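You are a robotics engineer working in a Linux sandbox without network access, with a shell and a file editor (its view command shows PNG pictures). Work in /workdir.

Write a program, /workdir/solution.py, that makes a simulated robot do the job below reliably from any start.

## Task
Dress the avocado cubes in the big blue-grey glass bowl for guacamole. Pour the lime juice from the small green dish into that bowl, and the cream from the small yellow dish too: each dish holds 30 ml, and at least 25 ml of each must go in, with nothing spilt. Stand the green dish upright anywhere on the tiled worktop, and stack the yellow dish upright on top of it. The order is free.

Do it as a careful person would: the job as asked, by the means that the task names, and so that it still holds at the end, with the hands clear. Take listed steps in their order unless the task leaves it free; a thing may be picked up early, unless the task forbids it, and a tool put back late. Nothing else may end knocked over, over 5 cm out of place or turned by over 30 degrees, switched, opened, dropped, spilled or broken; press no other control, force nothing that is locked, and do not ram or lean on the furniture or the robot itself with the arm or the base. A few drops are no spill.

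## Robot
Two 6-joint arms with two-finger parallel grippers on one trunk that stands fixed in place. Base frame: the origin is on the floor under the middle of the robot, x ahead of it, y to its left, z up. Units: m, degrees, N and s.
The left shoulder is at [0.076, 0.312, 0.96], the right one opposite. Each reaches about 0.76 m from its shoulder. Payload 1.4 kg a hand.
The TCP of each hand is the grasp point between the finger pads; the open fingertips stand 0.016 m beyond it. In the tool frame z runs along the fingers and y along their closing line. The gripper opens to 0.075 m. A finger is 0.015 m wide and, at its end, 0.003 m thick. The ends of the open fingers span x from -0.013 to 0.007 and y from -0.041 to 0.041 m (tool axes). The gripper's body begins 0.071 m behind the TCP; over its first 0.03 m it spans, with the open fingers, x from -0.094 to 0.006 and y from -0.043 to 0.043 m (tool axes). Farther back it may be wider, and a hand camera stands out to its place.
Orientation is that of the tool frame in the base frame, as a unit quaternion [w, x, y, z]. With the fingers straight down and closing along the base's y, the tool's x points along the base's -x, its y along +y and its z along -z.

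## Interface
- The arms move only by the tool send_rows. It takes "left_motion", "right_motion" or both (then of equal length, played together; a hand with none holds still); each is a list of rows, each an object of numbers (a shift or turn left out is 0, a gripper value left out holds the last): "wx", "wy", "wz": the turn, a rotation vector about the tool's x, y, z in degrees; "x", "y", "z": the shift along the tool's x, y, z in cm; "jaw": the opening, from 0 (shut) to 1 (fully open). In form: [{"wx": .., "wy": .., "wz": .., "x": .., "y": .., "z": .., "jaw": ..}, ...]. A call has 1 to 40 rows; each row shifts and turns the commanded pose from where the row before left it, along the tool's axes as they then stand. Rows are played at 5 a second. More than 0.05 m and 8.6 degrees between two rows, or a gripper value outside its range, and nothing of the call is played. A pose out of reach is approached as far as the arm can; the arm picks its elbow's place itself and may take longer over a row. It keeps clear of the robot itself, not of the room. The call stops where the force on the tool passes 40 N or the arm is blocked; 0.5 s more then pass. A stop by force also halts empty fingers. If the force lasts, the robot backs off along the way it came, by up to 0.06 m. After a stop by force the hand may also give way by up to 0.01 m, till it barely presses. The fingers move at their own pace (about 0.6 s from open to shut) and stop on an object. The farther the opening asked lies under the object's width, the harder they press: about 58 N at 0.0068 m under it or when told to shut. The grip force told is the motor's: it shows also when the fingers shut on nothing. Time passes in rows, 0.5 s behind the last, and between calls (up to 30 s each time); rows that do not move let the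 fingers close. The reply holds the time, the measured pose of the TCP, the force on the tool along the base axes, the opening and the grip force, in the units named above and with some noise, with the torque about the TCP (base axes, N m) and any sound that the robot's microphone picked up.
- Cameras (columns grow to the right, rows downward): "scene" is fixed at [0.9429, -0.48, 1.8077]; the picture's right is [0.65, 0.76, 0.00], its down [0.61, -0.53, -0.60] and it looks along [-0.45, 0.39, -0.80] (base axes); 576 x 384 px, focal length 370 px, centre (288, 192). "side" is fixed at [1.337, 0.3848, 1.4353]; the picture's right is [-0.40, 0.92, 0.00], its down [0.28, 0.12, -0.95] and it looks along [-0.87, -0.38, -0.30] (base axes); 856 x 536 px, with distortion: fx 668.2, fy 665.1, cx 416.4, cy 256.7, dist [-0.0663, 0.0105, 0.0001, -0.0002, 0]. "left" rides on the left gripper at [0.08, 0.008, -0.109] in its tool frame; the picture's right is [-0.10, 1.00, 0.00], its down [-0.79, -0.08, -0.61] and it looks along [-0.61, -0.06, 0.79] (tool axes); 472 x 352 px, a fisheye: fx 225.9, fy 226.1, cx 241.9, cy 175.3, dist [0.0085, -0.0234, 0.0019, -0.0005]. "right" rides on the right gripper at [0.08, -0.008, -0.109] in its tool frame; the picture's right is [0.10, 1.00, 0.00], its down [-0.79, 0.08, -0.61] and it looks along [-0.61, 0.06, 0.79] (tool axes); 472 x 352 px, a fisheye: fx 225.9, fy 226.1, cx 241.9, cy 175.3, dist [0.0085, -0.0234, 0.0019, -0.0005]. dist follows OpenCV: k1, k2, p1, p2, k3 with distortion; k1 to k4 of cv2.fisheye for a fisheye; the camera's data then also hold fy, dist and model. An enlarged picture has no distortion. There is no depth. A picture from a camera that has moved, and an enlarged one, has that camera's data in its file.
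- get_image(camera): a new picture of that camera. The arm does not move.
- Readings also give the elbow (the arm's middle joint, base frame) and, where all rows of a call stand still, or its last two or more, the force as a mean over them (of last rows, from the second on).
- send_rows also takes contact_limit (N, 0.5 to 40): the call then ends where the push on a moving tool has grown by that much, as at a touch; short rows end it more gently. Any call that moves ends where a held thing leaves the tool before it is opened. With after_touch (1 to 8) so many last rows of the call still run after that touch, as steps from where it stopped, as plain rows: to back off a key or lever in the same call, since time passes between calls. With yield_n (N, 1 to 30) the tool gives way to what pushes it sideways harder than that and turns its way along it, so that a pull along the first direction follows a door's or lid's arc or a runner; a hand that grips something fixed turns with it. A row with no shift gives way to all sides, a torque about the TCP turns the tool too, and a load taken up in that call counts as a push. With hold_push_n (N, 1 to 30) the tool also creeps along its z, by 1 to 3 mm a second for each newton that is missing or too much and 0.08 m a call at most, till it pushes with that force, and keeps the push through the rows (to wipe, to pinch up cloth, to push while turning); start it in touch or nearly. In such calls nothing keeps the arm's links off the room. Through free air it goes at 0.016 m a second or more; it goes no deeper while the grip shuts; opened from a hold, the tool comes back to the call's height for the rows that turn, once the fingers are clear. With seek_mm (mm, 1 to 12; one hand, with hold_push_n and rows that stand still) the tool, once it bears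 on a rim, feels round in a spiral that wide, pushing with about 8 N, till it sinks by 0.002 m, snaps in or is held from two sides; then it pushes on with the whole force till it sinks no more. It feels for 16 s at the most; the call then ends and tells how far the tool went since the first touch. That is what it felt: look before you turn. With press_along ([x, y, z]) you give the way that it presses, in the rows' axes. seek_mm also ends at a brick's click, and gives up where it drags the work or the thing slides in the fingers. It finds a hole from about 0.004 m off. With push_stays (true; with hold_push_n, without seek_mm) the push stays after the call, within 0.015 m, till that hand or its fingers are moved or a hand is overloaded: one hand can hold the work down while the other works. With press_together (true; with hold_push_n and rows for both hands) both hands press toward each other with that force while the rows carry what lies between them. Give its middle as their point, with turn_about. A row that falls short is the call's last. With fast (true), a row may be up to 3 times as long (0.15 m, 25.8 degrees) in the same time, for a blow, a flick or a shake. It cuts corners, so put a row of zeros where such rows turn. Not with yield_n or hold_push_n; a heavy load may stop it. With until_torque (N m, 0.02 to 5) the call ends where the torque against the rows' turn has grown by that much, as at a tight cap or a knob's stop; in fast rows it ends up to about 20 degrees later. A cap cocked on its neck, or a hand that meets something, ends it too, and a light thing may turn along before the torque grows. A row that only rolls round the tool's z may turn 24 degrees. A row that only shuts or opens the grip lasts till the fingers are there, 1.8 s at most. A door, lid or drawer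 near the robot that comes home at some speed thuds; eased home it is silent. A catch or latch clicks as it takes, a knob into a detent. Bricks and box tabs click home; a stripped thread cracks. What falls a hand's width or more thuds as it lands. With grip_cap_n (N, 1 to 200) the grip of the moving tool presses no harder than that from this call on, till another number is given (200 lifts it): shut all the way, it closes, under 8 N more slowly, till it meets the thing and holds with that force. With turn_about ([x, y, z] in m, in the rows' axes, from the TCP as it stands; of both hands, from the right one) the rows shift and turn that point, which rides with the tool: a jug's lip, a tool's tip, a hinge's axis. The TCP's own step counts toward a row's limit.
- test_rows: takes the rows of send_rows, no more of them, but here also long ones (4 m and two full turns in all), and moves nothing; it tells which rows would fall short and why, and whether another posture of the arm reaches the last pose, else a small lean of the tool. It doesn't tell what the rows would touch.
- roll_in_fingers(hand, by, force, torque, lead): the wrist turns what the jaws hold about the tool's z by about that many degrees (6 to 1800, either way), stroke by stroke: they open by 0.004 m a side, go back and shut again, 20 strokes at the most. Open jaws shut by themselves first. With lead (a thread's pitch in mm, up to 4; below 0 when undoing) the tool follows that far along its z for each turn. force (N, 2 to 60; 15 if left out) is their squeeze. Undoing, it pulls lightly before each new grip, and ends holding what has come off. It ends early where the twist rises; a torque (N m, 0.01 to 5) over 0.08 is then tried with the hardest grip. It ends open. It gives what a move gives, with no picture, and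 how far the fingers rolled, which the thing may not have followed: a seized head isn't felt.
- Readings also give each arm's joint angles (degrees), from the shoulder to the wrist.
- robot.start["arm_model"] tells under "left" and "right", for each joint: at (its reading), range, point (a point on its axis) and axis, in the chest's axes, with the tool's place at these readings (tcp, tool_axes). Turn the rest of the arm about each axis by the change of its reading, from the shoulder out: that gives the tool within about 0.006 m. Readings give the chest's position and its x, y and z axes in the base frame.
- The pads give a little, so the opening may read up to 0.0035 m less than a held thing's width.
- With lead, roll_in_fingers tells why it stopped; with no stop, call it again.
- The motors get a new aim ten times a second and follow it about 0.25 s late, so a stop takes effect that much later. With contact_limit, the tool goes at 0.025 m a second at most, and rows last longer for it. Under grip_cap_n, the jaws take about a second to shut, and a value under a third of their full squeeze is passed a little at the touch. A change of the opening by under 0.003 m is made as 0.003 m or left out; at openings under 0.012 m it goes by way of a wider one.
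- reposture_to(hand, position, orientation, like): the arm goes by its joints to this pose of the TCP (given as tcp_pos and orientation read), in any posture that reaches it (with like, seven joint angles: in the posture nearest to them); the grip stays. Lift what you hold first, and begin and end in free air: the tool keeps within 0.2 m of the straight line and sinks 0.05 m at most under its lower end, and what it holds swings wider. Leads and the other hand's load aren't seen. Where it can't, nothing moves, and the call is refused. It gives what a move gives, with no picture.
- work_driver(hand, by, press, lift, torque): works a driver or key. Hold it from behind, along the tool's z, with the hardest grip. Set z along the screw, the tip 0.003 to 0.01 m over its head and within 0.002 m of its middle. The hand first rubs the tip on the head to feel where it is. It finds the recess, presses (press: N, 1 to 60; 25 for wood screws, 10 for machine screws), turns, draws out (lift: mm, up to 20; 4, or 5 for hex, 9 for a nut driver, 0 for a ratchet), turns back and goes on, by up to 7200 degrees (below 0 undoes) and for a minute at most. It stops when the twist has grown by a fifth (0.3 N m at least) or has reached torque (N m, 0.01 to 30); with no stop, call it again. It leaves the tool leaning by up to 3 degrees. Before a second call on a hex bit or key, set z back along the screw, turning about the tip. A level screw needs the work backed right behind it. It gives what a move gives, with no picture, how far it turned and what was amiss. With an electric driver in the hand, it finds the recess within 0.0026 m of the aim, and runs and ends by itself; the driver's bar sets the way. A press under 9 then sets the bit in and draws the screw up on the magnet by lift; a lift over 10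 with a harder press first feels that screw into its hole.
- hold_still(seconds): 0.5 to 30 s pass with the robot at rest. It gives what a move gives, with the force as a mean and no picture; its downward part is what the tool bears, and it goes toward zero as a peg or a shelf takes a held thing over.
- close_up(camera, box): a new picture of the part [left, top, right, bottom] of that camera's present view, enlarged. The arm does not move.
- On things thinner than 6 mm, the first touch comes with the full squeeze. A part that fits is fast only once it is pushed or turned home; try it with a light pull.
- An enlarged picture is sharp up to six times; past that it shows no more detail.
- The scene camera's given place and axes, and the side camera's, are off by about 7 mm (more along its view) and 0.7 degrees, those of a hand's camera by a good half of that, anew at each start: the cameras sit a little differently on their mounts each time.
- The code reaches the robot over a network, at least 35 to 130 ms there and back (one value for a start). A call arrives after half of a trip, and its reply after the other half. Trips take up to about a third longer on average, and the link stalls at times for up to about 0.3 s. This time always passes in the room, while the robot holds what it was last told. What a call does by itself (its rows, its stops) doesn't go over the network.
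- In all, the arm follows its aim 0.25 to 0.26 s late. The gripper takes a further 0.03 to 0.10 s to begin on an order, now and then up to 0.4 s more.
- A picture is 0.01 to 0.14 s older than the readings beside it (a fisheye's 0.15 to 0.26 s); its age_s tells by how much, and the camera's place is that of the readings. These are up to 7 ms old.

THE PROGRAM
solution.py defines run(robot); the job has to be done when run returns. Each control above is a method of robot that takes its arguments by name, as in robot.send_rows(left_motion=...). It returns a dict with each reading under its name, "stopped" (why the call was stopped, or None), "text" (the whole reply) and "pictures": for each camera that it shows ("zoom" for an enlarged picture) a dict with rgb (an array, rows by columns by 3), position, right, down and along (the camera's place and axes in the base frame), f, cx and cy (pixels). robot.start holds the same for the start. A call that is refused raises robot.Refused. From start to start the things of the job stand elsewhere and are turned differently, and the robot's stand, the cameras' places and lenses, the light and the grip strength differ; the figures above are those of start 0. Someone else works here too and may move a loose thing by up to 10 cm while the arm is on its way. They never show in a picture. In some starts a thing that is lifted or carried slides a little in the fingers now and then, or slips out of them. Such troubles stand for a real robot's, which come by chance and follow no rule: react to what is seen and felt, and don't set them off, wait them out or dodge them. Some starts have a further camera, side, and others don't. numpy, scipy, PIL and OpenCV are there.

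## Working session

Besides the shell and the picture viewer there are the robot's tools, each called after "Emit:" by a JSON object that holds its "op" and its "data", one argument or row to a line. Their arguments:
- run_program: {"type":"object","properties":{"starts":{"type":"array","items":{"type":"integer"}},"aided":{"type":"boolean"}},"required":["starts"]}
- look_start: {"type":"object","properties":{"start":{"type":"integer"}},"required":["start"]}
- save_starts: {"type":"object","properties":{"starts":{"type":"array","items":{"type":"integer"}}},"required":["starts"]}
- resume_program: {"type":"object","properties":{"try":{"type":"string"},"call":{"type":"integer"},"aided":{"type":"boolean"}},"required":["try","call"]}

Start 0 reads:
time: 0.0
left_tcp_pos: [0.2352, 0.4604, 1.0339]
left_orientation: [-0.004, -0.003, 1.0, -0.003]
left_force: [0.1, -0.5, 0.2]
left_torque: [0.01, -0.01, -0.02]
left_width: 0.075
left_grip_force: 0.0
left_joint angles: [-36.2, 1.5, 0.0, 90.8, 88.2, 90.1, -35.9]
left_elbow: [0.082, 0.3161, 1.224]
right_tcp_pos: [0.3975, -0.3003, 0.8844]
right_orientation: [0.002, -0.001, 1.0, 0.003]
right_force: [-0.3, -0.2, 0.3]
right_torque: [0.04, 0.02, 0.0]
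right_width: 0.075
right_grip_force: 0.0
right_joint angles: [-0.2, 26.7, 0.0, 93.3, 59.7, 89.7, -0.3]
right_elbow: [0.1989, -0.3, 1.1958]
chest position: [0.0001, 0.0, 0.9602]
chest axes: [[1.0, 0.0, 0.0], [0.0, 1.0, 0.0], [0.0, 0.0, 1.0]]
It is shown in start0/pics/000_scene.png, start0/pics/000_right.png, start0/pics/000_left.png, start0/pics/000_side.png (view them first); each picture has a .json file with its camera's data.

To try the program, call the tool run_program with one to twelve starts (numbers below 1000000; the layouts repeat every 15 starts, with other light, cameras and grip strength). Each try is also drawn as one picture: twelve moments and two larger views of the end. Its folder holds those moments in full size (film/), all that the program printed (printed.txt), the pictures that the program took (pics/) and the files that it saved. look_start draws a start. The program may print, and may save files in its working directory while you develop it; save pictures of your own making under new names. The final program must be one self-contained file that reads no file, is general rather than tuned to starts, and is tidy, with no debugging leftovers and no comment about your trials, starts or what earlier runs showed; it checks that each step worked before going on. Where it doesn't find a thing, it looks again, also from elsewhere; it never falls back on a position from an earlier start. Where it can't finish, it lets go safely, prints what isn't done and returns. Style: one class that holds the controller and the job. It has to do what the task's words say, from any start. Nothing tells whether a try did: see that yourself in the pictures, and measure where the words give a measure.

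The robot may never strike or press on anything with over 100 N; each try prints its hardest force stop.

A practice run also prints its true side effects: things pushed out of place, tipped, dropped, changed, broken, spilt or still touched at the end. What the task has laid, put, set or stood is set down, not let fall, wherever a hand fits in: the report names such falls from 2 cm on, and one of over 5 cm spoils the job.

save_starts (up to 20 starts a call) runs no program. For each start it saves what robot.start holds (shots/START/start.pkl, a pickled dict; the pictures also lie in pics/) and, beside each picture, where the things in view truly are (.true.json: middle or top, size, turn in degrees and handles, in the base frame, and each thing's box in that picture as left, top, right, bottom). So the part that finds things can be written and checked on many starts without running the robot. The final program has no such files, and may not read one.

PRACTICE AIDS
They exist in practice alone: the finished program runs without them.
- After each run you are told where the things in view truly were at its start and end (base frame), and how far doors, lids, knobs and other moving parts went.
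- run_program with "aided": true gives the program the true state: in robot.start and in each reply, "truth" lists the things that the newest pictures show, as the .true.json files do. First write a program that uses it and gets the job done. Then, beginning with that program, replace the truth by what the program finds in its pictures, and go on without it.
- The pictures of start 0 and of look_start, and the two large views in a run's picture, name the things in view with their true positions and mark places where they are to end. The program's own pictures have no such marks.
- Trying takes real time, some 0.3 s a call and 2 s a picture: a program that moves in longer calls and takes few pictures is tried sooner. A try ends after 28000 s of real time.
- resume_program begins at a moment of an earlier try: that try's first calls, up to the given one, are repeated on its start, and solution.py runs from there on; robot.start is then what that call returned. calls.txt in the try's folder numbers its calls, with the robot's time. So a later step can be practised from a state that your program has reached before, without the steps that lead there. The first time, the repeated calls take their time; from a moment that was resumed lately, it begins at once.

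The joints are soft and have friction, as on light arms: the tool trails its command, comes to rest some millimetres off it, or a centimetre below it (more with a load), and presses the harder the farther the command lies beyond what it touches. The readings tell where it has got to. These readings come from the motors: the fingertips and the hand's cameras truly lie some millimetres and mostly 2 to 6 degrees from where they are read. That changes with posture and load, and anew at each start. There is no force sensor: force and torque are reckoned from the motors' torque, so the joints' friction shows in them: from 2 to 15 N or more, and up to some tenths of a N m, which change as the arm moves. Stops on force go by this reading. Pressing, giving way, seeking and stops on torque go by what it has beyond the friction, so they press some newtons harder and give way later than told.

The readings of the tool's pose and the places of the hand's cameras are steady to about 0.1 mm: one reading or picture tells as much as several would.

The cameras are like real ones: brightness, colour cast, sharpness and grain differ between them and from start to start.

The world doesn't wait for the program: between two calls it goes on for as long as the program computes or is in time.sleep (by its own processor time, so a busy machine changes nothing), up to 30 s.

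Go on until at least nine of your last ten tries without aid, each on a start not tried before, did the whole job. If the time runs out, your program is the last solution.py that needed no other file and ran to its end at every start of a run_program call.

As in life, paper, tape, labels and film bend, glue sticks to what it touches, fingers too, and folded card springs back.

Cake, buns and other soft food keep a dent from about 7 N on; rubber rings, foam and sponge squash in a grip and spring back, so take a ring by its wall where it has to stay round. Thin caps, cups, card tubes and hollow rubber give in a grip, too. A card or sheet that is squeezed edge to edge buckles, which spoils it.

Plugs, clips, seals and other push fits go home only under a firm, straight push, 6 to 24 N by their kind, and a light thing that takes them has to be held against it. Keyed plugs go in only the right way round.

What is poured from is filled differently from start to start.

```bash
cd /workdir; ls -laR . | head -50; cat start0/pics/*.json; nproc; free -g; python3 -c "import cv2, scipy, numpy; print(cv2.__version__, scipy.__version__, numpy.__version__)"
```

```text
.:
total 16
drwxr-xr-x  4 agent agent 4096 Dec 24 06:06 .
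drwxr-xr-x 22 root  root  4096 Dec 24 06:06 ..
drwxr-xr-x  2 agent agent 4096 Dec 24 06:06 pics
drwxr-xr-x  3 agent agent 4096 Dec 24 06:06 start0

./pics:
total 8
drwxr-xr-x 2 agent agent 4096 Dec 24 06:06 .
drwxr-xr-x 4 agent agent 4096 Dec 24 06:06 ..

./start0:
total 12
drwxr-xr-x 3 agent agent 4096 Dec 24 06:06 .
drwxr-xr-x 4 agent agent 4096 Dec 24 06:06 ..
drwxr-xr-x 2 agent agent 4096 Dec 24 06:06 pics

./start0/pics:
total 1432
drwxr-xr-x 2 agent agent   4096 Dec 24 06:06 .
drwxr-xr-x 3 agent agent   4096 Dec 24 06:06 ..
-rw-r--r-- 1 agent agent    277 Jan  1  1970 000_left.json
-rw-r--r-- 1 agent agent 259362 Jan  1  1970 000_left.png
-rw-r--r-- 1 agent agent    275 Jan  1  1970 000_right.json
-rw-r--r-- 1 agent agent 205774 Jan  1  1970 000_right.png
-rw-r--r-- 1 agent agent    195 Jan  1  1970 000_scene.json
-rw-r--r-- 1 agent agent 350404 Jan  1  1970 000_scene.png
-rw-r--r-- 1 agent agent    276 Jan  1  1970 000_side.json
-rw-r--r-- 1 agent agent 615718 Jan  1  1970 000_side.png
{"position": [0.1553, 0.4691, 1.1432], "right": [0.0927, 0.9957, -0.0073], "down": [0.7928, -0.0693, 0.6055], "along": [0.6024, -0.0619, -0.7958], "f": 225.9, "cx": 241.9, "cy": 175.3, "fy": 226.1, "dist": [0.0085, -0.0234, 0.0019, -0.0005], "model": "fisheye", "age_s": 0.195}{"position": [0.3164, -0.3088, 0.9949], "right": [-0.0979, 0.9952, 0.0026], "down": [0.7853, 0.0757, 0.6145], "along": [0.6113, 0.0622, -0.7889], "f": 225.9, "cx": 241.9, "cy": 175.3, "fy": 226.1, "dist": [0.0085, -0.0234, 0.0019, -0.0005], "model": "fisheye", "age_s": 0.25}{"position": [0.9429, -0.48, 1.8077], "right": [0.6548, 0.7558, 0.0], "down": [0.607, -0.5259, -0.5958], "along": [-0.4503, 0.3902, -0.8031], "f": 369.5, "cx": 288.0, "cy": 192.0, "age_s": 0.042}{"position": [1.337, 0.3848, 1.4353], "right":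 [-0.3993, 0.9168, 0.0], "down": [0.2771, 0.1207, -0.9532], "along": [-0.8739, -0.3806, -0.3023], "f": 668.2, "cx": 416.4, "cy": 256.7, "fy": 665.1, "dist": [-0.0663, 0.0105, 0.0001, -0.0002, 0], "model": "radial", "age_s": 0.045}2
               total        used        free      shared  buff/cache   available
Mem:               3           0           3           0           0           3
Swap:              0           0           0
4.12.0 1.16.1 2.3.5
```

View /workdir/start0/pics/000_scene.png

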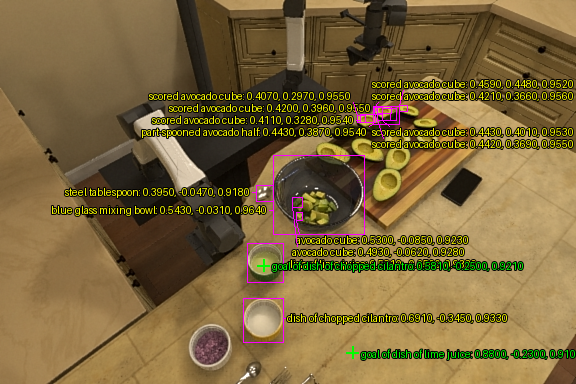

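View /workdir/start0/pics/000_right.png

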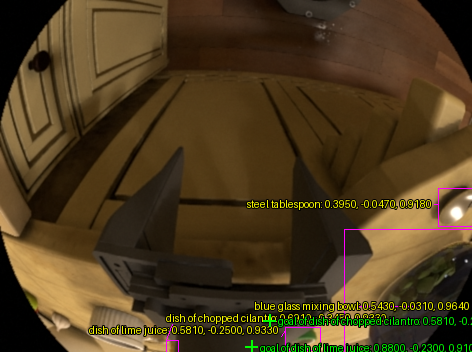

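View /workdir/start0/pics/000_left.png

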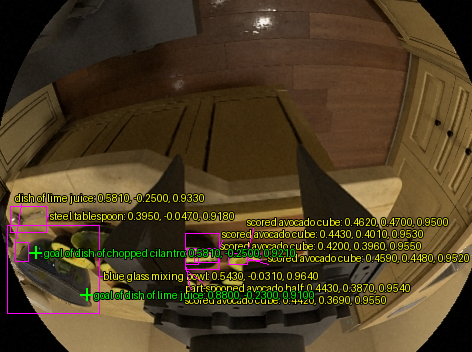

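View /workdir/start0/pics/000_side.png

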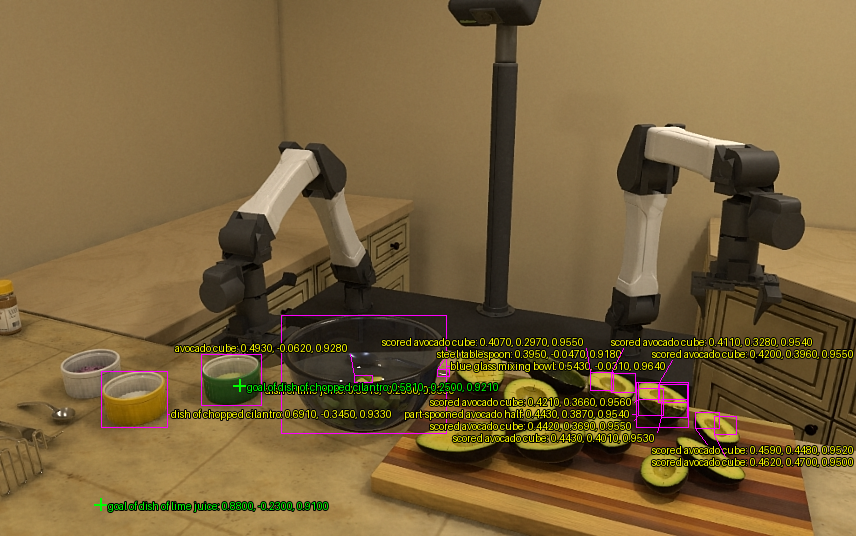

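Emit:
{"op": "save_starts", "data": {
  "starts": [0,1,2,3,4,5,6,7,8,9,10,11,12,13,14]
}}

```text
shots/0: start.pkl, pics/000_scene.true.json, pics/000_right.true.json, pics/000_left.true.json, pics/000_side.true.json
shots/1: start.pkl, pics/000_scene.true.json, pics/000_right.true.json, pics/000_left.true.json, pics/000_side.true.json
shots/2: start.pkl, pics/000_scene.true.json, pics/000_right.true.json, pics/000_left.true.json, pics/000_side.true.json
shots/3: start.pkl, pics/000_scene.true.json, pics/000_right.true.json, pics/000_left.true.json, pics/000_side.true.json
shots/4: start.pkl, pics/000_scene.true.json, pics/000_right.true.json, pics/000_left.true.json, pics/000_side.true.json
shots/5: start.pkl, pics/000_scene.true.json, pics/000_right.true.json, pics/000_left.true.json, pics/000_side.true.json
shots/6: start.pkl, pics/000_scene.true.json, pics/000_right.true.json, pics/000_left.true.json, pics/000_side.true.json
shots/7: start.pkl, pics/000_scene.true.json, pics/000_right.true.json, pics/000_left.true.json, pics/000_side.true.json
shots/8: start.pkl, pics/000_scene.true.json, pics/000_right.true.json, pics/000_left.true.json, pics/000_side.true.json
shots/9: start.pkl, pics/000_scene.true.json, pics/000_right.true.json, pics/000_left.true.json, pics/000_side.true.json
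shots/10: start.pkl, pics/000_scene.true.json, pics/000_right.true.json, pics/000_left.true.json, pics/000_side.true.json
shots/11: start.pkl, pics/000_scene.true.json, pics/000_right.true.json, pics/000_left.true.json, pics/000_side.true.json
shots/12: start.pkl, pics/000_scene.true.json, pics/000_right.true.json, pics/000_left.true.json, pics/000_side.true.json
shots/13: start.pkl, pics/000_scene.true.json, pics/000_right.true.json, pics/000_left.true.json, pics/000_side.true.json
shots/14: start.pkl, pics/000_scene.true.json, pics/000_right.true.json, pics/000_left.true.json, pics/000_side.true.json
```

```bash
cd /workdir; ls shots/0 shots/0/pics; cat shots/0/pics/000_scene.true.json; echo; python3 -c "
import pickle, numpy as np
s=pickle.load(open('shots/0/start.pkl','rb'))
for k,v in s.items():
    if k=='pictures':
        for c,p in v.items(): print(c,{a:(b if a!='rgb' else b.shape) for a,b in p.items()})
    else: print(k, repr(v))
"
```

```text
shots/0:
pics
start.pkl

shots/0/pics:
000_left.json
000_left.png
000_left.true.json
000_right.json
000_right.png
000_right.true.json
000_scene.json
000_scene.png
000_scene.true.json
000_side.json
000_side.png
000_side.true.json
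{"time_s": 0.0, "things": [{"name": "dish of lime juice", "centre": [0.581, -0.25, 0.933], "size": [0.09, 0.088, 0.046], "yaw": -173.0, "tilt": 0, "foot_top_z": [0.91, 0.956], "box": [247, 243, 283, 282]}, {"name": "blue glass mixing bowl", "centre": [0.543, -0.031, 0.964], "size": [0.241, 0.241, 0.108], "yaw": 90.0, "tilt": 0, "foot_top_z": [0.91, 1.018], "box": [273, 155, 364, 234]}, {"name": "tiled worktop", "top": [0.88, -0.23, 0.91], "size": [1.88, 0.58], "yaw": 90.0}, {"name": "dish of chopped cilantro", "centre": [0.691, -0.345, 0.933], "size": [0.09, 0.088, 0.046], "yaw": -95.0, "tilt": 0, "foot_top_z": [0.91, 0.956], "box": [243, 298, 283, 342]}, {"name": "scored avocado cube", "centre": [0.42, 0.396, 0.955], "size": [0.034, 0.035, 0.032], "yaw": 12.0, "tilt": 3, "foot_top_z": [0.938, 0.973], "box": [377, 106, 391, 113]}, {"name": "scored avocado cube", "centre": [0.421, 0.366, 0.956], "size": [0.025, 0.028, 0.034], "yaw": 12.0, "tilt": 3, "foot_top_z": [0.938, 0.974], "box": [374, 107, 382, 114]}, {"name": "scored avocado cube", "centre": [0.443, 0.401, 0.953], "size": [0.034, 0.035, 0.03], "yaw": 12.0, "tilt": 3, "foot_top_z": [0.937, 0.969], "box": [382, 108, 396, 120]}, {"name": "steel tablespoon", "centre": [0.395, -0.047, 0.918], "size": [0.185, 0.039, 0.016], "yaw": -84.0, "tilt": 0, "foot_top_z": [0.91, 0.926], "box": [256, 185, 273, 201]}, {"name": "part-spooned avocado half", "centre": [0.443, 0.387, 0.954], "size": [0.082, 0.069, 0.038], "yaw": 12.0, "tilt": 3, "foot_top_z": [0.932, 0.975], "box": [373, 106, 399, 124]}, {"name": "scored avocado cube", "centre": [0.459, 0.448, 0.952], "size": [0.021, 0.027, 0.025], "yaw": -5.0, "tilt": 0, "foot_top_z": [0.94, 0.965], "box": [399, 105, 407, 111]}, {"name": "scored avocado cube", "centre": [0.442, 0.369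, 0.955], "size": [0.034, 0.03, 0.034], "yaw": 12.0, "tilt": 3, "foot_top_z": [0.937, 0.973], "box": [377, 113, 390, 120]}, {"name": "scored avocado cube", "centre": [0.411, 0.328, 0.954], "size": [0.037, 0.033, 0.031], "yaw": 2.0, "tilt": 0, "foot_top_z": [0.938, 0.969], "box": [360, 114, 375, 122]}, {"name": "scored avocado cube", "centre": [0.462, 0.47, 0.95], "size": [0.019, 0.023, 0.022], "yaw": -5.0, "tilt": 0, "foot_top_z": [0.94, 0.961]}, {"name": "avocado cube", "centre": [0.53, -0.085, 0.923], "size": [0.017, 0.021, 0.013], "yaw": 87.0, "tilt": 7, "foot_top_z": [0.916, 0.931], "box": [296, 212, 302, 220]}, {"name": "scored avocado cube", "centre": [0.407, 0.297, 0.955], "size": [0.027, 0.03, 0.032], "yaw": 2.0, "tilt": 0, "foot_top_z": [0.938, 0.971], "box": [357, 115, 365, 122]}, {"name": "avocado cube", "centre": [0.493, -0.062, 0.928], "size": [0.028, 0.022, 0.013], "yaw": 97.0, "tilt": 72, "foot_top_z": [0.915, 0.941], "box": [292, 197, 302, 207]}]}
stopped None
text 'time: 0.0\nleft_tcp_pos: [0.2352, 0.4604, 1.0339]\nleft_orientation: [-0.004, -0.003, 1.0, -0.003]\nleft_force: [0.1, -0.5, 0.2]\nleft_torque: [0.01, -0.01, -0.02]\nleft_width: 0.075\nleft_grip_force: 0.0\nleft_joint angles: [-36.2, 1.5, 0.0, 90.8, 88.2, 90.1, -35.9]\nleft_elbow: [0.082, 0.3161, 1.224]\nright_tcp_pos: [0.3975, -0.3003, 0.8844]\nright_orientation: [0.002, -0.001, 1.0, 0.003]\nright_force: [-0.3, -0.2, 0.3]\nright_torque: [0.04, 0.02, 0.0]\nright_width: 0.075\nright_grip_force: 0.0\nright_joint angles: [-0.2, 26.7, 0.0, 93.3, 59.7, 89.7, -0.3]\nright_elbow: [0.1989, -0.3, 1.1958]\nchest position: [0.0001, 0.0, 0.9602]\nchest axes: [[1.0, 0.0, 0.0], [0.0, 1.0, 0.0], [0.0, 0.0, 1.0]]'
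time 0.0
left_tcp_pos [0.2352, 0.4604, 1.0339]
left_orientation [-0.004, -0.003, 1.0, -0.003]
left_force [0.1, -0.5, 0.2]
left_torque [0.01, -0.01, -0.02]
left_width 0.075
left_grip_force 0.0
left_joint angles [-36.2, 1.5, 0.0, 90.8, 88.2, 90.1, -35.9]
left_elbow [0.082, 0.3161, 1.224]
right_tcp_pos [0.3975, -0.3003, 0.8844]
right_orientation [0.002, -0.001, 1.0, 0.003]
right_force [-0.3, -0.2, 0.3]
right_torque [0.04, 0.02, 0.0]
right_width 0.075
right_grip_force 0.0
right_joint angles [-0.2, 26.7, 0.0, 93.3, 59.7, 89.7, -0.3]
right_elbow [0.1989, -0.3, 1.1958]
chest position [0.0001, 0.0, 0.9602]
chest axes [[1.0, 0.0, 0.0], [0.0, 1.0, 0.0], [0.0, 0.0, 1.0]]
scene {'position': array([ 0.9429, -0.48  ,  1.8077]), 'right': array([0.6548, 0.7558, 0.    ]), 'down': array([ 0.607 , -0.5259, -0.5958]), 'along': array([-0.4503,  0.3902, -0.8031]), 'f': 369.5, 'cx': 288.0, 'cy': 192.0, 'age_s': 0.042, 'rgb': (384, 576, 3)}
right {'position': array([ 0.3164, -0.3088,  0.9949]), 'right': array([-0.0979,  0.9952,  0.0026]), 'down': array([0.7853, 0.0757, 0.6145]), 'along': array([ 0.6113,  0.0622, -0.7889]), 'f': 225.9, 'cx': 241.9, 'cy': 175.3, 'fy': 226.1, 'dist': array([ 0.0085, -0.0234,  0.0019, -0.0005]), 'model': 'fisheye', 'age_s': 0.25, 'rgb': (352, 472, 3)}
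left {'position': array([0.1553, 0.4691, 1.1432]), 'right': array([ 0.0927,  0.9957, -0.0073]), 'down': array([ 0.7928, -0.0693,  0.6055]), 'along': array([ 0.6024, -0.0619, -0.7958]), 'f': 225.9, 'cx': 241.9, 'cy': 175.3, 'fy': 226.1, 'dist': array([ 0.0085, -0.0234,  0.0019, -0.0005]), 'model': 'fisheye', 'age_s': 0.195, 'rgb': (352, 472, 3)}
side {'position': array([1.337 , 0.3848, 1.4353]), 'right': array([-0.3993,  0.9168,  0.    ]), 'down': array([ 0.2771,  0.1207, -0.9532]), 'along': array([-0.8739, -0.3806, -0.3023]), 'f': 668.2, 'cx': 416.4, 'cy': 256.7, 'fy': 665.1, 'dist': array([-0.0663,  0.0105,  0.0001, -0.0002,  0.    ]), 'model': 'radial', 'age_s': 0.045, 'rgb': (536, 856, 3)}
arm_model {'left': {'at': [-36.2, 1.49, 0.0, 90.84, 88.2, 90.07, -35.86], 'range': [[-148.0, 173.0], [-88.0, 118.0], [0.0, 0.0], [2.0, 175.0], [-88.0, 88.0], [2.0, 178.0], [-118.0, 118.0]], 'point': [[0.06, 0.3, -0.0409], [0.0762, 0.3118, 0.0], [0.0762, 0.3118, 0.0], [0.0817, 0.3159, 0.2639], [0.2812, 0.4619, 0.3139], [0.3125, 0.4848, 0.2395], [0.2803, 0.4613, 0.2046]], 'axis': [[0.0, 0.0, -1.0], [-0.5906, 0.807, 0.0], [0.0, 0.0, 0.0], [-0.5906, 0.807, 0.0], [-0.5906, 0.807, 0.0], [0.8069, 0.5906, -0.0094], [0.0084, 0.0046, 1.0]], 'slides': [False, False, False, False, False, False, False], 'tcp': [0.2353, 0.4605, 0.074], 'tool_axes': [[-0.9999, -0.006, 0.0084], [-0.006, 1.0, -0.0045], [-0.0084, -0.0046, -1.0]]}, 'right': {'at': [-0.16, 26.73, 0.0, 93.34, 59.74, 89.72, -0.26], 'range': [[-148.0, 173.0], [-88.0, 118.0], [0.0, 0.0], [2.0, 175.0], [-88.0, 88.0], [2.0, 178.0], [-118.0, 118.0]], 'point': [[0.06, -0.3, -0.0409], [0.08, -0.3, 0.0], [0.08, -0.3, 0.0], [0.1987, -0.3004, 0.2358], [0.4408, -0.301, 0.165], [0.4806, -0.3012, 0.0911], [0.4412, -0.3009, 0.0557]], 'axis': [[0.0, 0.0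, 1.0], [0.0028, 1.0, 0.0], [0.0, 0.0, 0.0], [0.0028, 1.0, 0.0], [0.0028, 1.0, 0.0], [-1.0, 0.0028, -0.0035], [0.0035, 0.0049, -1.0]], 'slides': [False, False, False, False, False, False, False], 'tcp': [0.3977, -0.3003, -0.0755], 'tool_axes': [[-1.0, -0.0018, -0.0035], [-0.0018, 1.0, 0.0049], [0.0035, 0.0049, -1.0]]}}
```

```bash
cd /workdir; cat > summ.py <<'E'
import pickle, json, numpy as np, glob, sys
from PIL import Image
for i in map(int,sys.argv[1:]):
    s=pickle.load(open(f'shots/{i}/start.pkl','rb'))
    th={}
    for f in glob.glob(f'shots/{i}/pics/*.true.json'):
        for t in json.load(open(f))['things']:
            if 'cube' in t['name']: continue
            th[t['name']]=t
    print('==',i,list(s['pictures']), 'R',s['right_tcp_pos'],s['right_orientation'],'L',s['left_tcp_pos'],s['left_orientation'], s['chest position'])
    print('   scene',s['pictures']['scene']['position'],s['pictures']['scene']['along'],s['pictures']['scene']['f'],s['pictures']['scene']['rgb'].shape, s['pictures']['right']['rgb'].shape, s['pictures']['right']['f'],s['pictures']['right'].get('model'))
    for n,t in sorted(th.items()): print('   ',n,t.get('centre',t.get('top')),t['size'],t['yaw'])
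E
python3 summ.py $(seq 0 14)
```

```text
== 0 ['scene', 'right', 'left', 'side'] R [0.3975, -0.3003, 0.8844] [0.002, -0.001, 1.0, 0.003] L [0.2352, 0.4604, 1.0339] [-0.004, -0.003, 1.0, -0.003] [0.0001, 0.0, 0.9602]
   scene [ 0.9429 -0.48    1.8077] [-0.4503  0.3902 -0.8031] 369.5 (384, 576, 3) (352, 472, 3) 225.9 fisheye
    blue glass mixing bowl [0.543, -0.031, 0.964] [0.241, 0.241, 0.108] 90.0
    dish of chopped cilantro [0.691, -0.345, 0.933] [0.09, 0.088, 0.046] -95.0
    dish of lime juice [0.581, -0.25, 0.933] [0.09, 0.088, 0.046] -173.0
    part-spooned avocado half [0.443, 0.387, 0.954] [0.082, 0.069, 0.038] 12.0
    steel tablespoon [0.395, -0.047, 0.918] [0.185, 0.039, 0.016] -84.0
    tiled worktop [0.88, -0.23, 0.91] [1.88, 0.58] 90.0
== 1 ['scene', 'right', 'left', 'side'] R [0.3976, -0.299, 0.8847] [0.001, -0.003, 1.0, 0.003] L [0.2368, 0.4628, 1.0344] [0.0, -0.002, 1.0, 0.004] [0.0003, -0.0001, 0.9599]
   scene [1.2272 0.149  1.6468] [-0.8111 -0.1557 -0.5638] 514.3 (384, 576, 3) (352, 472, 3) 225.9 fisheye
    blue glass mixing bowl [0.543, -0.031, 0.964] [0.241, 0.241, 0.108] 90.0
    dish of chopped cilantro [0.601, -0.342, 0.933] [0.09, 0.088, 0.046] -87.0
    dish of lime juice [0.6, -0.23, 0.933] [0.09, 0.088, 0.046] 90.0
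    part-spooned avocado half [0.443, 0.387, 0.954] [0.082, 0.069, 0.038] 12.0
    steel tablespoon [0.395, -0.047, 0.918] [0.185, 0.039, 0.016] -84.0
    tiled worktop [0.88, -0.23, 0.91] [1.88, 0.58] 90.0
== 2 ['scene', 'right', 'left', 'side'] R [0.3966, -0.303, 0.8843] [-0.001, 0.0, 1.0, -0.003] L [0.236, 0.4597, 1.0339] [-0.001, -0.003, 1.0, -0.004] [-0.0, -0.0, 0.9601]
   scene [1.0753 0.5093 1.6894] [-0.6682 -0.4688 -0.5777] 496.3 (384, 576, 3) (352, 472, 3) 225.9 fisheye
    blue glass mixing bowl [0.543, -0.031, 0.964] [0.241, 0.241, 0.108] 90.0
    dish of chopped cilantro [0.633, -0.343, 0.933] [0.09, 0.088, 0.046] -98.0
    dish of lime juice [0.665, -0.222, 0.933] [0.09, 0.088, 0.046] 98.0
    part-spooned avocado half [0.443, 0.387, 0.954] [0.082, 0.069, 0.038] 12.0
    steel tablespoon [0.395, -0.047, 0.918] [0.185, 0.039, 0.016] -84.0
    tiled worktop [0.88, -0.23, 0.91] [1.88, 0.58] 90.0
== 3 ['scene', 'right', 'left', 'side'] R [0.3051, -0.3022, 0.8841] [-0.001, -0.001, 1.0, -0.003] L [0.2887, 0.3771, 0.8924] [-0.007, 0.004, 1.0, 0.001] [-0.0002, 0.0001, 0.9599]
   scene [ 0.4897 -0.9535  2.1148] [ 0.0141  0.5788 -0.8154] 527.5 (384, 576, 3) (352, 472, 3) 225.9 fisheye
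    blue glass mixing bowl [0.543, -0.131, 0.964] [0.241, 0.241, 0.108] 90.0
    dish of chopped cilantro [0.655, -0.458, 0.933] [0.09, 0.088, 0.046] 0.0
    dish of lime juice [0.582, -0.324, 0.933] [0.09, 0.088, 0.046] 118.0
    part-spooned avocado half [0.443, 0.287, 0.954] [0.082, 0.069, 0.038] 12.0
    small avocado half [0.482, 0.359, 0.95] [0.069, 0.059, 0.031] -5.0
    steel tablespoon [0.395, -0.147, 0.918] [0.185, 0.039, 0.016] -84.0
    tiled worktop [0.88, -0.33, 0.91] [1.88, 0.58] 90.0
== 4 ['scene', 'right', 'left', 'side'] R [0.3978, -0.2999, 0.8844] [0.001, -0.005, 1.0, -0.003] L [0.2444, 0.4692, 1.0294] [0.006, -0.002, 1.0, 0.01] [0.0001, -0.0001, 0.96]
   scene [ 0.8788 -0.6593  1.5958] [-0.418   0.653  -0.6316] 373.6 (384, 576, 3) (352, 472, 3) 225.9 fisheye
    blue glass mixing bowl [0.543, 0.019, 0.964] [0.241, 0.241, 0.108] 90.0
    dish of chopped cilantro [0.671, -0.295, 0.933] [0.09, 0.088, 0.046] -76.0
    dish of lime juice [0.6, -0.18, 0.933] [0.09, 0.088, 0.046] 90.0
    part-spooned avocado half [0.433, 0.363, 0.953] [0.083, 0.068, 0.036] 2.0
    tiled worktop [0.88, -0.18, 0.91] [1.88, 0.58] 90.0
== 5 ['scene', 'right', 'left', 'side'] R [0.3986, -0.2994, 0.8857] [0.004, -0.004, 1.0, -0.003] L [0.2371, 0.4631, 1.0346] [0.001, -0.002, 1.0, 0.004] [0.0, 0.0002, 0.9601]
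   scene [ 0.8923 -0.694   1.5815] [-0.4275  0.6594 -0.6184] 375.6 (384, 576, 3) (352, 472, 3) 225.9 fisheye
    blue glass mixing bowl [0.543, -0.031, 0.964] [0.241, 0.241, 0.108] 90.0
    dish of chopped cilantro [0.726, -0.286, 0.933] [0.09, 0.088, 0.046] 114.0
    dish of lime juice [0.6, -0.23, 0.933] [0.09, 0.088, 0.046] 90.0
    part-spooned avocado half [0.433, 0.313, 0.953] [0.083, 0.068, 0.036] 2.0
    steel tablespoon [0.395, -0.047, 0.918] [0.185, 0.039, 0.016] -84.0
    tiled worktop [0.88, -0.23, 0.91] [1.88, 0.58] 90.0
== 6 ['scene', 'right', 'left', 'side'] R [0.307, -0.301, 0.8847] [0.004, -0.005, 1.0, -0.004] L [0.292, 0.3754, 0.885] [0.0, 0.006, 1.0, -0.004] [0.0002, -0.0001, 0.96]
   scene [ 0.7939 -0.6843  1.7884] [-0.2914  0.5362 -0.7922] 384.5 (384, 576, 3) (352, 472, 3) 225.9 fisheye
    blue glass mixing bowl [0.543, -0.131, 0.964] [0.241, 0.241, 0.108] 90.0
    dish of chopped cilantro [0.736, -0.353, 0.933] [0.09, 0.088, 0.046] -40.0
    dish of lime juice [0.6, -0.33, 0.933] [0.09, 0.088, 0.046] 90.0
    part-spooned avocado half [0.443, 0.287, 0.954] [0.082, 0.069, 0.038] 12.0
    small avocado half [0.482, 0.359, 0.95] [0.069, 0.059, 0.031] -5.0
    steel tablespoon [0.395, -0.147, 0.918] [0.185, 0.039, 0.016] -84.0
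    tiled worktop [0.88, -0.33, 0.91] [1.88, 0.58] 90.0
== 7 ['scene', 'right', 'left', 'side'] R [0.3061, -0.299, 0.8837] [0.0, -0.002, 1.0, 0.004] L [0.2892, 0.376, 0.8878] [-0.005, 0.0, 1.0, 0.001] [-0.0, 0.0001, 0.96]
   scene [ 1.3978 -0.033   1.5944] [-0.8656 -0.078  -0.4946] 527.5 (384, 576, 3) (352, 472, 3) 225.9 fisheye
    blue glass mixing bowl [0.543, -0.131, 0.964] [0.241, 0.241, 0.108] 90.0
    dish of chopped cilantro [0.729, -0.376, 0.933] [0.09, 0.088, 0.046] -34.0
    dish of lime juice [0.586, -0.392, 0.933] [0.09, 0.088, 0.046] -92.0
    part-spooned avocado half [0.443, 0.287, 0.954] [0.082, 0.069, 0.038] 12.0
    small avocado half [0.482, 0.359, 0.95] [0.069, 0.059, 0.031] -5.0
    steel tablespoon [0.395, -0.147, 0.918] [0.185, 0.039, 0.016] -84.0
    tiled worktop [0.88, -0.33, 0.91] [1.88, 0.58] 90.0
== 8 ['scene', 'right', 'left', 'side'] R [0.3982, -0.2998, 0.8847] [0.003, -0.002, 1.0, 0.003] L [0.2363, 0.463, 1.0347] [-0.001, -0.002, 1.0, 0.004] [0.0001, -0.0, 0.9599]
   scene [1.2872 0.0075 1.7146] [-0.7787 -0.0415 -0.626 ] 513.6 (384, 576, 3) (352, 472, 3) 225.9 fisheye
    blue glass mixing bowl [0.543, -0.031, 0.964] [0.241, 0.241, 0.108] 90.0
    dish of chopped cilantro [0.728, -0.33, 0.933] [0.09, 0.088, 0.046] 162.0
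    dish of lime juice [0.59, -0.212, 0.933] [0.09, 0.088, 0.046] 176.0
    part-spooned avocado half [0.443, 0.387, 0.954] [0.082, 0.069, 0.038] 12.0
    steel tablespoon [0.395, -0.047, 0.918] [0.185, 0.039, 0.016] -84.0
    tiled worktop [0.88, -0.23, 0.91] [1.88, 0.58] 90.0
== 9 ['scene', 'right', 'left', 'side'] R [0.3054, -0.301, 0.8845] [0.001, -0.002, 1.0, -0.003] L [0.2372, 0.4637, 1.0345] [0.0, -0.002, 1.0, 0.006] [0.0, 0.0001, 0.9599]
   scene [ 0.9999 -0.4058  1.877 ] [-0.5431  0.1755 -0.8211] 446.5 (384, 576, 3) (352, 472, 3) 225.9 fisheye
    blue glass mixing bowl [0.543, -0.131, 0.964] [0.241, 0.241, 0.108] 90.0
    dish of chopped cilantro [0.646, -0.442, 0.933] [0.09, 0.088, 0.046] 77.0
    dish of lime juice [0.628, -0.33, 0.933] [0.09, 0.088, 0.046] 178.0
    steel tablespoon [0.395, -0.147, 0.918] [0.185, 0.039, 0.016] -84.0
    tiled worktop [0.88, -0.33, 0.91] [1.88, 0.58] 90.0
== 10 ['scene', 'right', 'left', 'side'] R [0.3988, -0.2989, 0.885] [0.003, -0.002, 1.0, 0.003] L [0.2352, 0.4597, 1.0339] [-0.007, -0.003, 1.0, -0.002] [0.0, -0.0, 0.96]
   scene [1.2035 0.2409 1.7394] [-0.7451 -0.2412 -0.6218] 496.5 (384, 576, 3) (352, 472, 3) 225.9 fisheye
    blue glass mixing bowl [0.543, -0.031, 0.964] [0.241, 0.241, 0.108] 90.0
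    dish of chopped cilantro [0.671, -0.345, 0.933] [0.09, 0.088, 0.046] 17.0
    dish of lime juice [0.6, -0.23, 0.933] [0.09, 0.088, 0.046] 90.0
    part-spooned avocado half [0.443, 0.387, 0.954] [0.082, 0.069, 0.038] 12.0
    steel tablespoon [0.395, -0.047, 0.918] [0.185, 0.039, 0.016] -84.0
== 11 ['scene', 'right', 'left', 'side'] R [0.3983, -0.3028, 0.8847] [0.003, 0.0, 1.0, -0.004] L [0.2379, 0.4624, 1.0345] [0.002, -0.002, 1.0, 0.004] [-0.0001, -0.0001, 0.9597]
   scene [ 1.2204 -0.2809  1.6246] [-0.7698  0.2296 -0.5956] 450.1 (384, 576, 3) (352, 472, 3) 225.9 fisheye
    blue glass mixing bowl [0.543, -0.031, 0.964] [0.241, 0.241, 0.108] 90.0
    dish of chopped cilantro [0.661, -0.338, 0.933] [0.09, 0.088, 0.046] -176.0
    dish of lime juice [0.6, -0.23, 0.933] [0.09, 0.088, 0.046] 90.0
    part-spooned avocado half [0.433, 0.313, 0.953] [0.083, 0.068, 0.036] 2.0
    steel tablespoon [0.395, -0.047, 0.918] [0.185, 0.039, 0.016] -84.0
    tiled worktop [0.88, -0.23, 0.91] [1.88, 0.58] 90.0
== 12 ['scene', 'right', 'left', 'side'] R [0.3062, -0.3008, 0.8848] [0.002, 0.001, 1.0, 0.002] L [0.2927, 0.3781, 0.8856] [0.001, 0.005, 1.0, 0.004] [-0.0001, 0.0, 0.9599]
   scene [-0.0694 -0.3013  1.8803] [ 0.6027  0.2307 -0.7639] 520.9 (384, 576, 3) (352, 472, 3) 225.9 fisheye
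    blue glass mixing bowl [0.543, -0.131, 0.964] [0.241, 0.241, 0.108] 90.0
    dish of chopped cilantro [0.712, -0.441, 0.933] [0.09, 0.088, 0.046] -100.0
    dish of lime juice [0.633, -0.329, 0.933] [0.09, 0.088, 0.046] -1.0
    part-spooned avocado half [0.443, 0.287, 0.954] [0.082, 0.069, 0.038] 12.0
    small avocado half [0.482, 0.359, 0.95] [0.069, 0.059, 0.031] -5.0
    steel tablespoon [0.395, -0.147, 0.918] [0.185, 0.039, 0.016] -84.0
    tiled worktop [0.88, -0.33, 0.91] [1.88, 0.58] 90.0
== 13 ['scene', 'right', 'left', 'side'] R [0.2369, -0.4633, 1.0345] [0.0, 0.002, 1.0, -0.005] L [0.3079, 0.3005, 1.0332] [0.006, -0.002, 1.0, -0.003] [-0.0, -0.0001, 0.96]
   scene [-0.0319 -0.3013  1.9204] [ 0.4424  0.1699 -0.8806] 527.5 (384, 576, 3) (352, 472, 3) 225.9 fisheye
    blue glass mixing bowl [0.493, -0.181, 0.964] [0.241, 0.241, 0.108] 90.0
    dish of chopped cilantro [0.681, -0.434, 0.933] [0.09, 0.088, 0.046] 139.0
    dish of lime juice [0.55, -0.38, 0.933] [0.09, 0.088, 0.046] 90.0
    part-spooned avocado half [0.393, 0.237, 0.954] [0.082, 0.069, 0.038] 12.0
    small avocado half [0.432, 0.309, 0.95] [0.069, 0.059, 0.031] -5.0
    tiled worktop [0.83, -0.38, 0.91] [1.88, 0.58] 90.0
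== 14 ['scene', 'right', 'left', 'side'] R [0.3984, -0.3018, 0.8835] [0.003, 0.0, 1.0, 0.0] L [0.2379, 0.4619, 1.0342] [0.003, -0.003, 1.0, 0.0] [-0.0001, 0.0001, 0.9601]
   scene [1.2668 0.2036 2.109 ] [-0.5836 -0.2622 -0.7685] 527.5 (384, 576, 3) (352, 472, 3) 225.9 fisheye
    blue glass mixing bowl [0.543, -0.031, 0.964] [0.241, 0.241, 0.108] 90.0
    dish of chopped cilantro [0.581, -0.351, 0.933] [0.09, 0.088, 0.046] 172.0
    dish of lime juice [0.6, -0.23, 0.933] [0.09, 0.088, 0.046] 90.0
    part-spooned avocado half [0.443, 0.387, 0.954] [0.082, 0.069, 0.038] 12.0
    steel tablespoon [0.395, -0.047, 0.918] [0.185, 0.039, 0.016] -84.0
    tiled worktop [0.88, -0.23, 0.91] [1.88, 0.58] 90.0
```

```bash
cd /workdir; mkdir -p view; cat > mont.py <<'E'
import pickle, numpy as np, sys
from PIL import Image, ImageDraw
def mont(ims,cols,out,labels=None):
    w=max(i.shape[1] for i in ims);h=max(i.shape[0] for i in ims)
    rows=(len(ims)+cols-1)//cols
    M=Image.new('RGB',(w*cols,h*rows))
    for k,i in enumerate(ims):
        M.paste(Image.fromarray(i),((k%cols)*w,(k//cols)*h))
        if labels: ImageDraw.Draw(M).text(((k%cols)*w+4,(k//cols)*h+4),str(labels[k]),fill=(255,255,0))
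    M.save(out)
if __name__=='__main__':
    cam=sys.argv[1]; ids=list(map(int,sys.argv[3:]))
    ims=[];l=[]
    for i in ids:
        s=pickle.load(open(f'shots/{i}/start.pkl','rb'))
        if cam in s['pictures']: ims.append(s['pictures'][cam]['rgb']); l.append(i)
    mont(ims,3,sys.argv[2],l)
E
python3 mont.py scene view/a.png 0 1 2 3 4 5 6 7 8;python3 mont.py scene view/b.png 9 10 11 12 13 14
```

```text
(no output)
```

View /workdir/view/a.png

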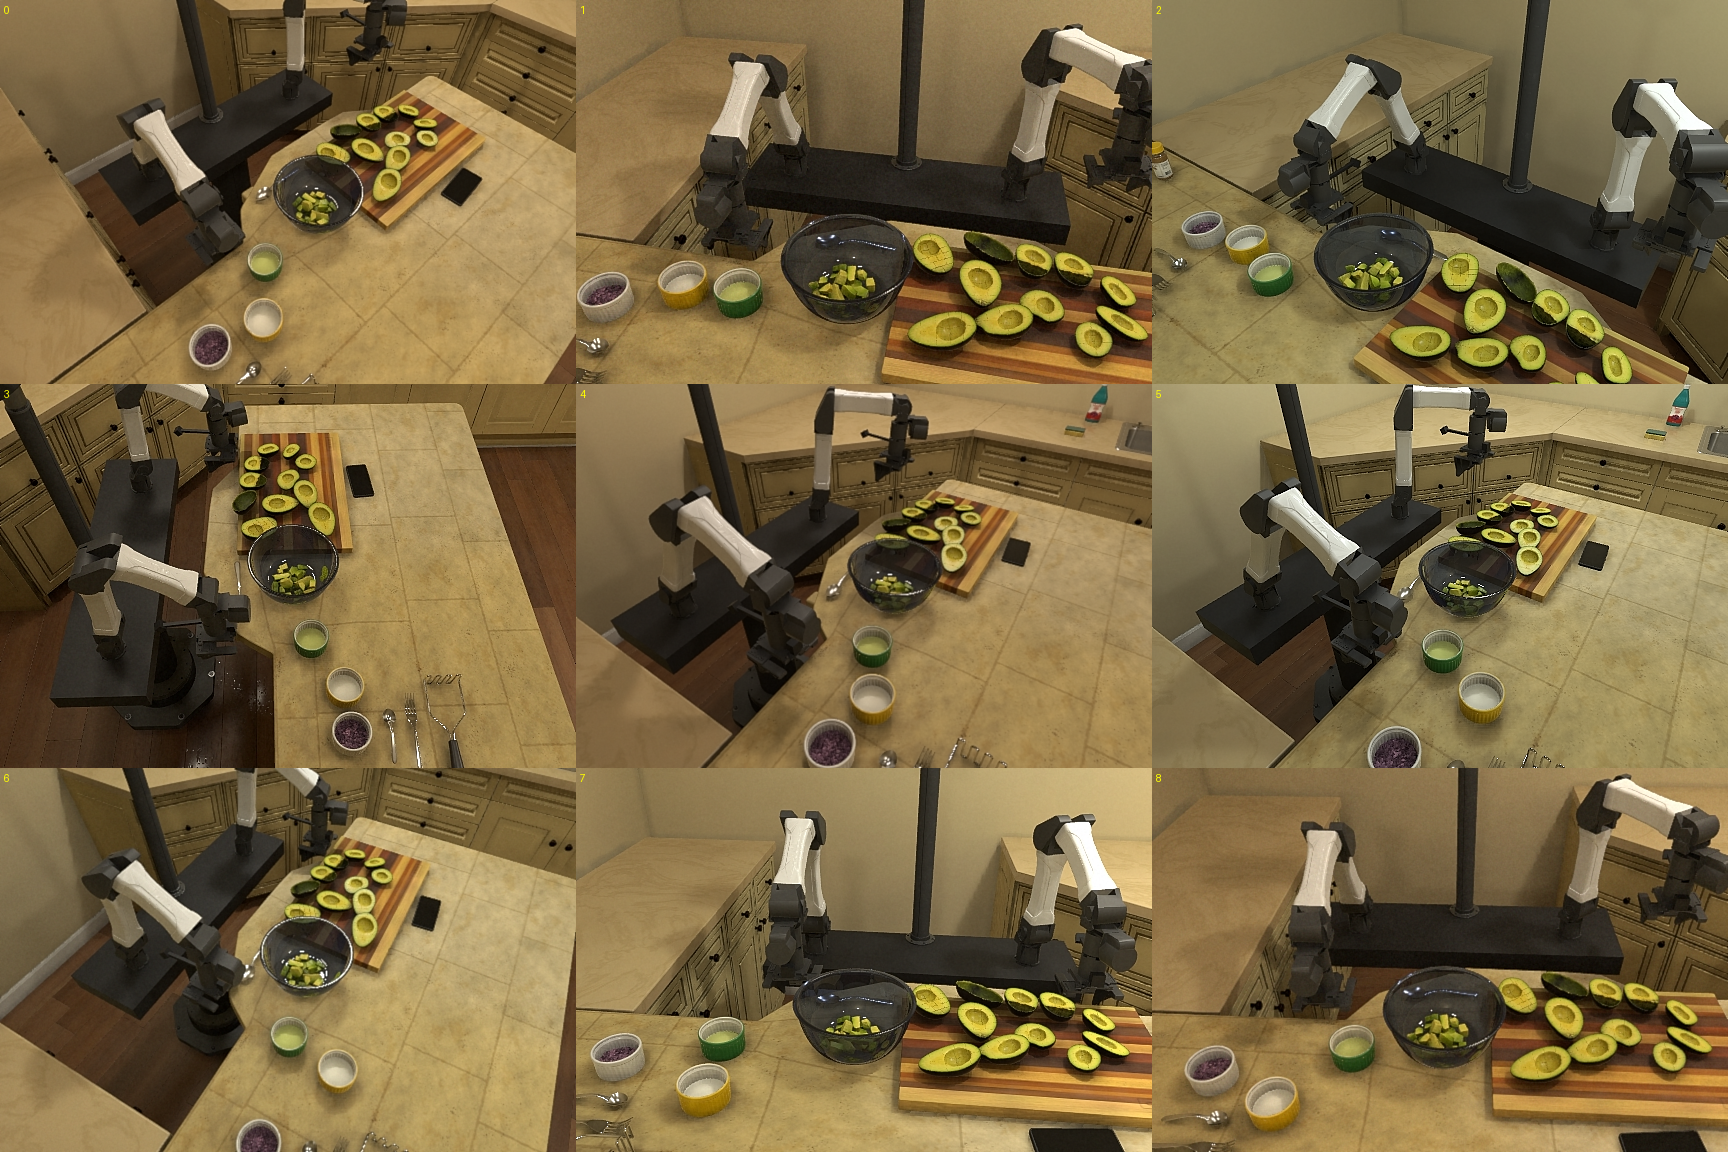

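View /workdir/view/b.png

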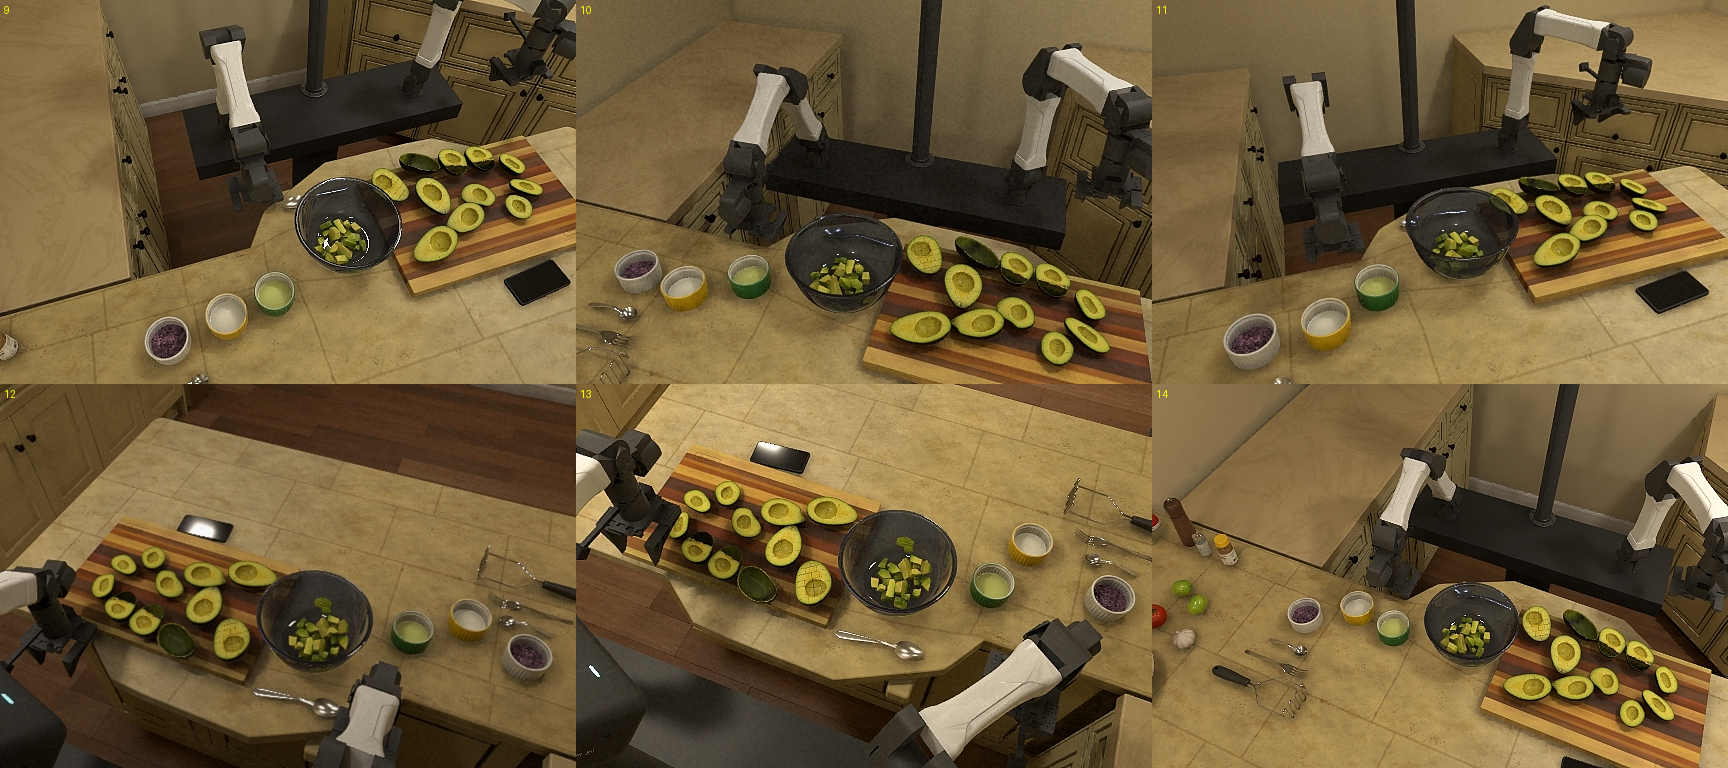

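```bash
cd /workdir; cat > solution.py <<'E'
import numpy as np, pickle
def run(robot):
    out={}
    for k,(cam,box) in enumerate([('side',[40,320,280,470]),('side',[90,355,180,440]),('side',[190,335,275,420]),('side',[660,170,840,350]),('side',[180,190,340,350]),('scene',[180,230,320,384])]):
        r=robot.close_up(camera=cam,box=box)
        print(r['text'], {a:(b if a!='rgb' else b.shape) for a,b in r['pictures']['zoom'].items()})
        out[k]=r
    r=robot.send_rows(right_motion=[{'z':-4}]*5)
    print(r['text'], list(r['pictures']), [k for k in r])
    print(r.get('truth'))
    r=robot.hold_still(seconds=1)
    print(r['text'], list(r['pictures']))
    r=robot.get_image(camera='right')
    print(r['text'], list(r['pictures']))
    r=robot.close_up(camera='right',box=[100,100,372,352])
    print(r['text'], {a:(b if a!='rgb' else b.shape) for a,b in r['pictures']['zoom'].items()})
    r=robot.test_rows(right_motion=[{'x':-40}])
    print(r)
    print([a for a in dir(robot) if not a.startswith('_')])
    pickle.dump(out,open('z.pkl','wb'))
E
```

```text
(no output)
```

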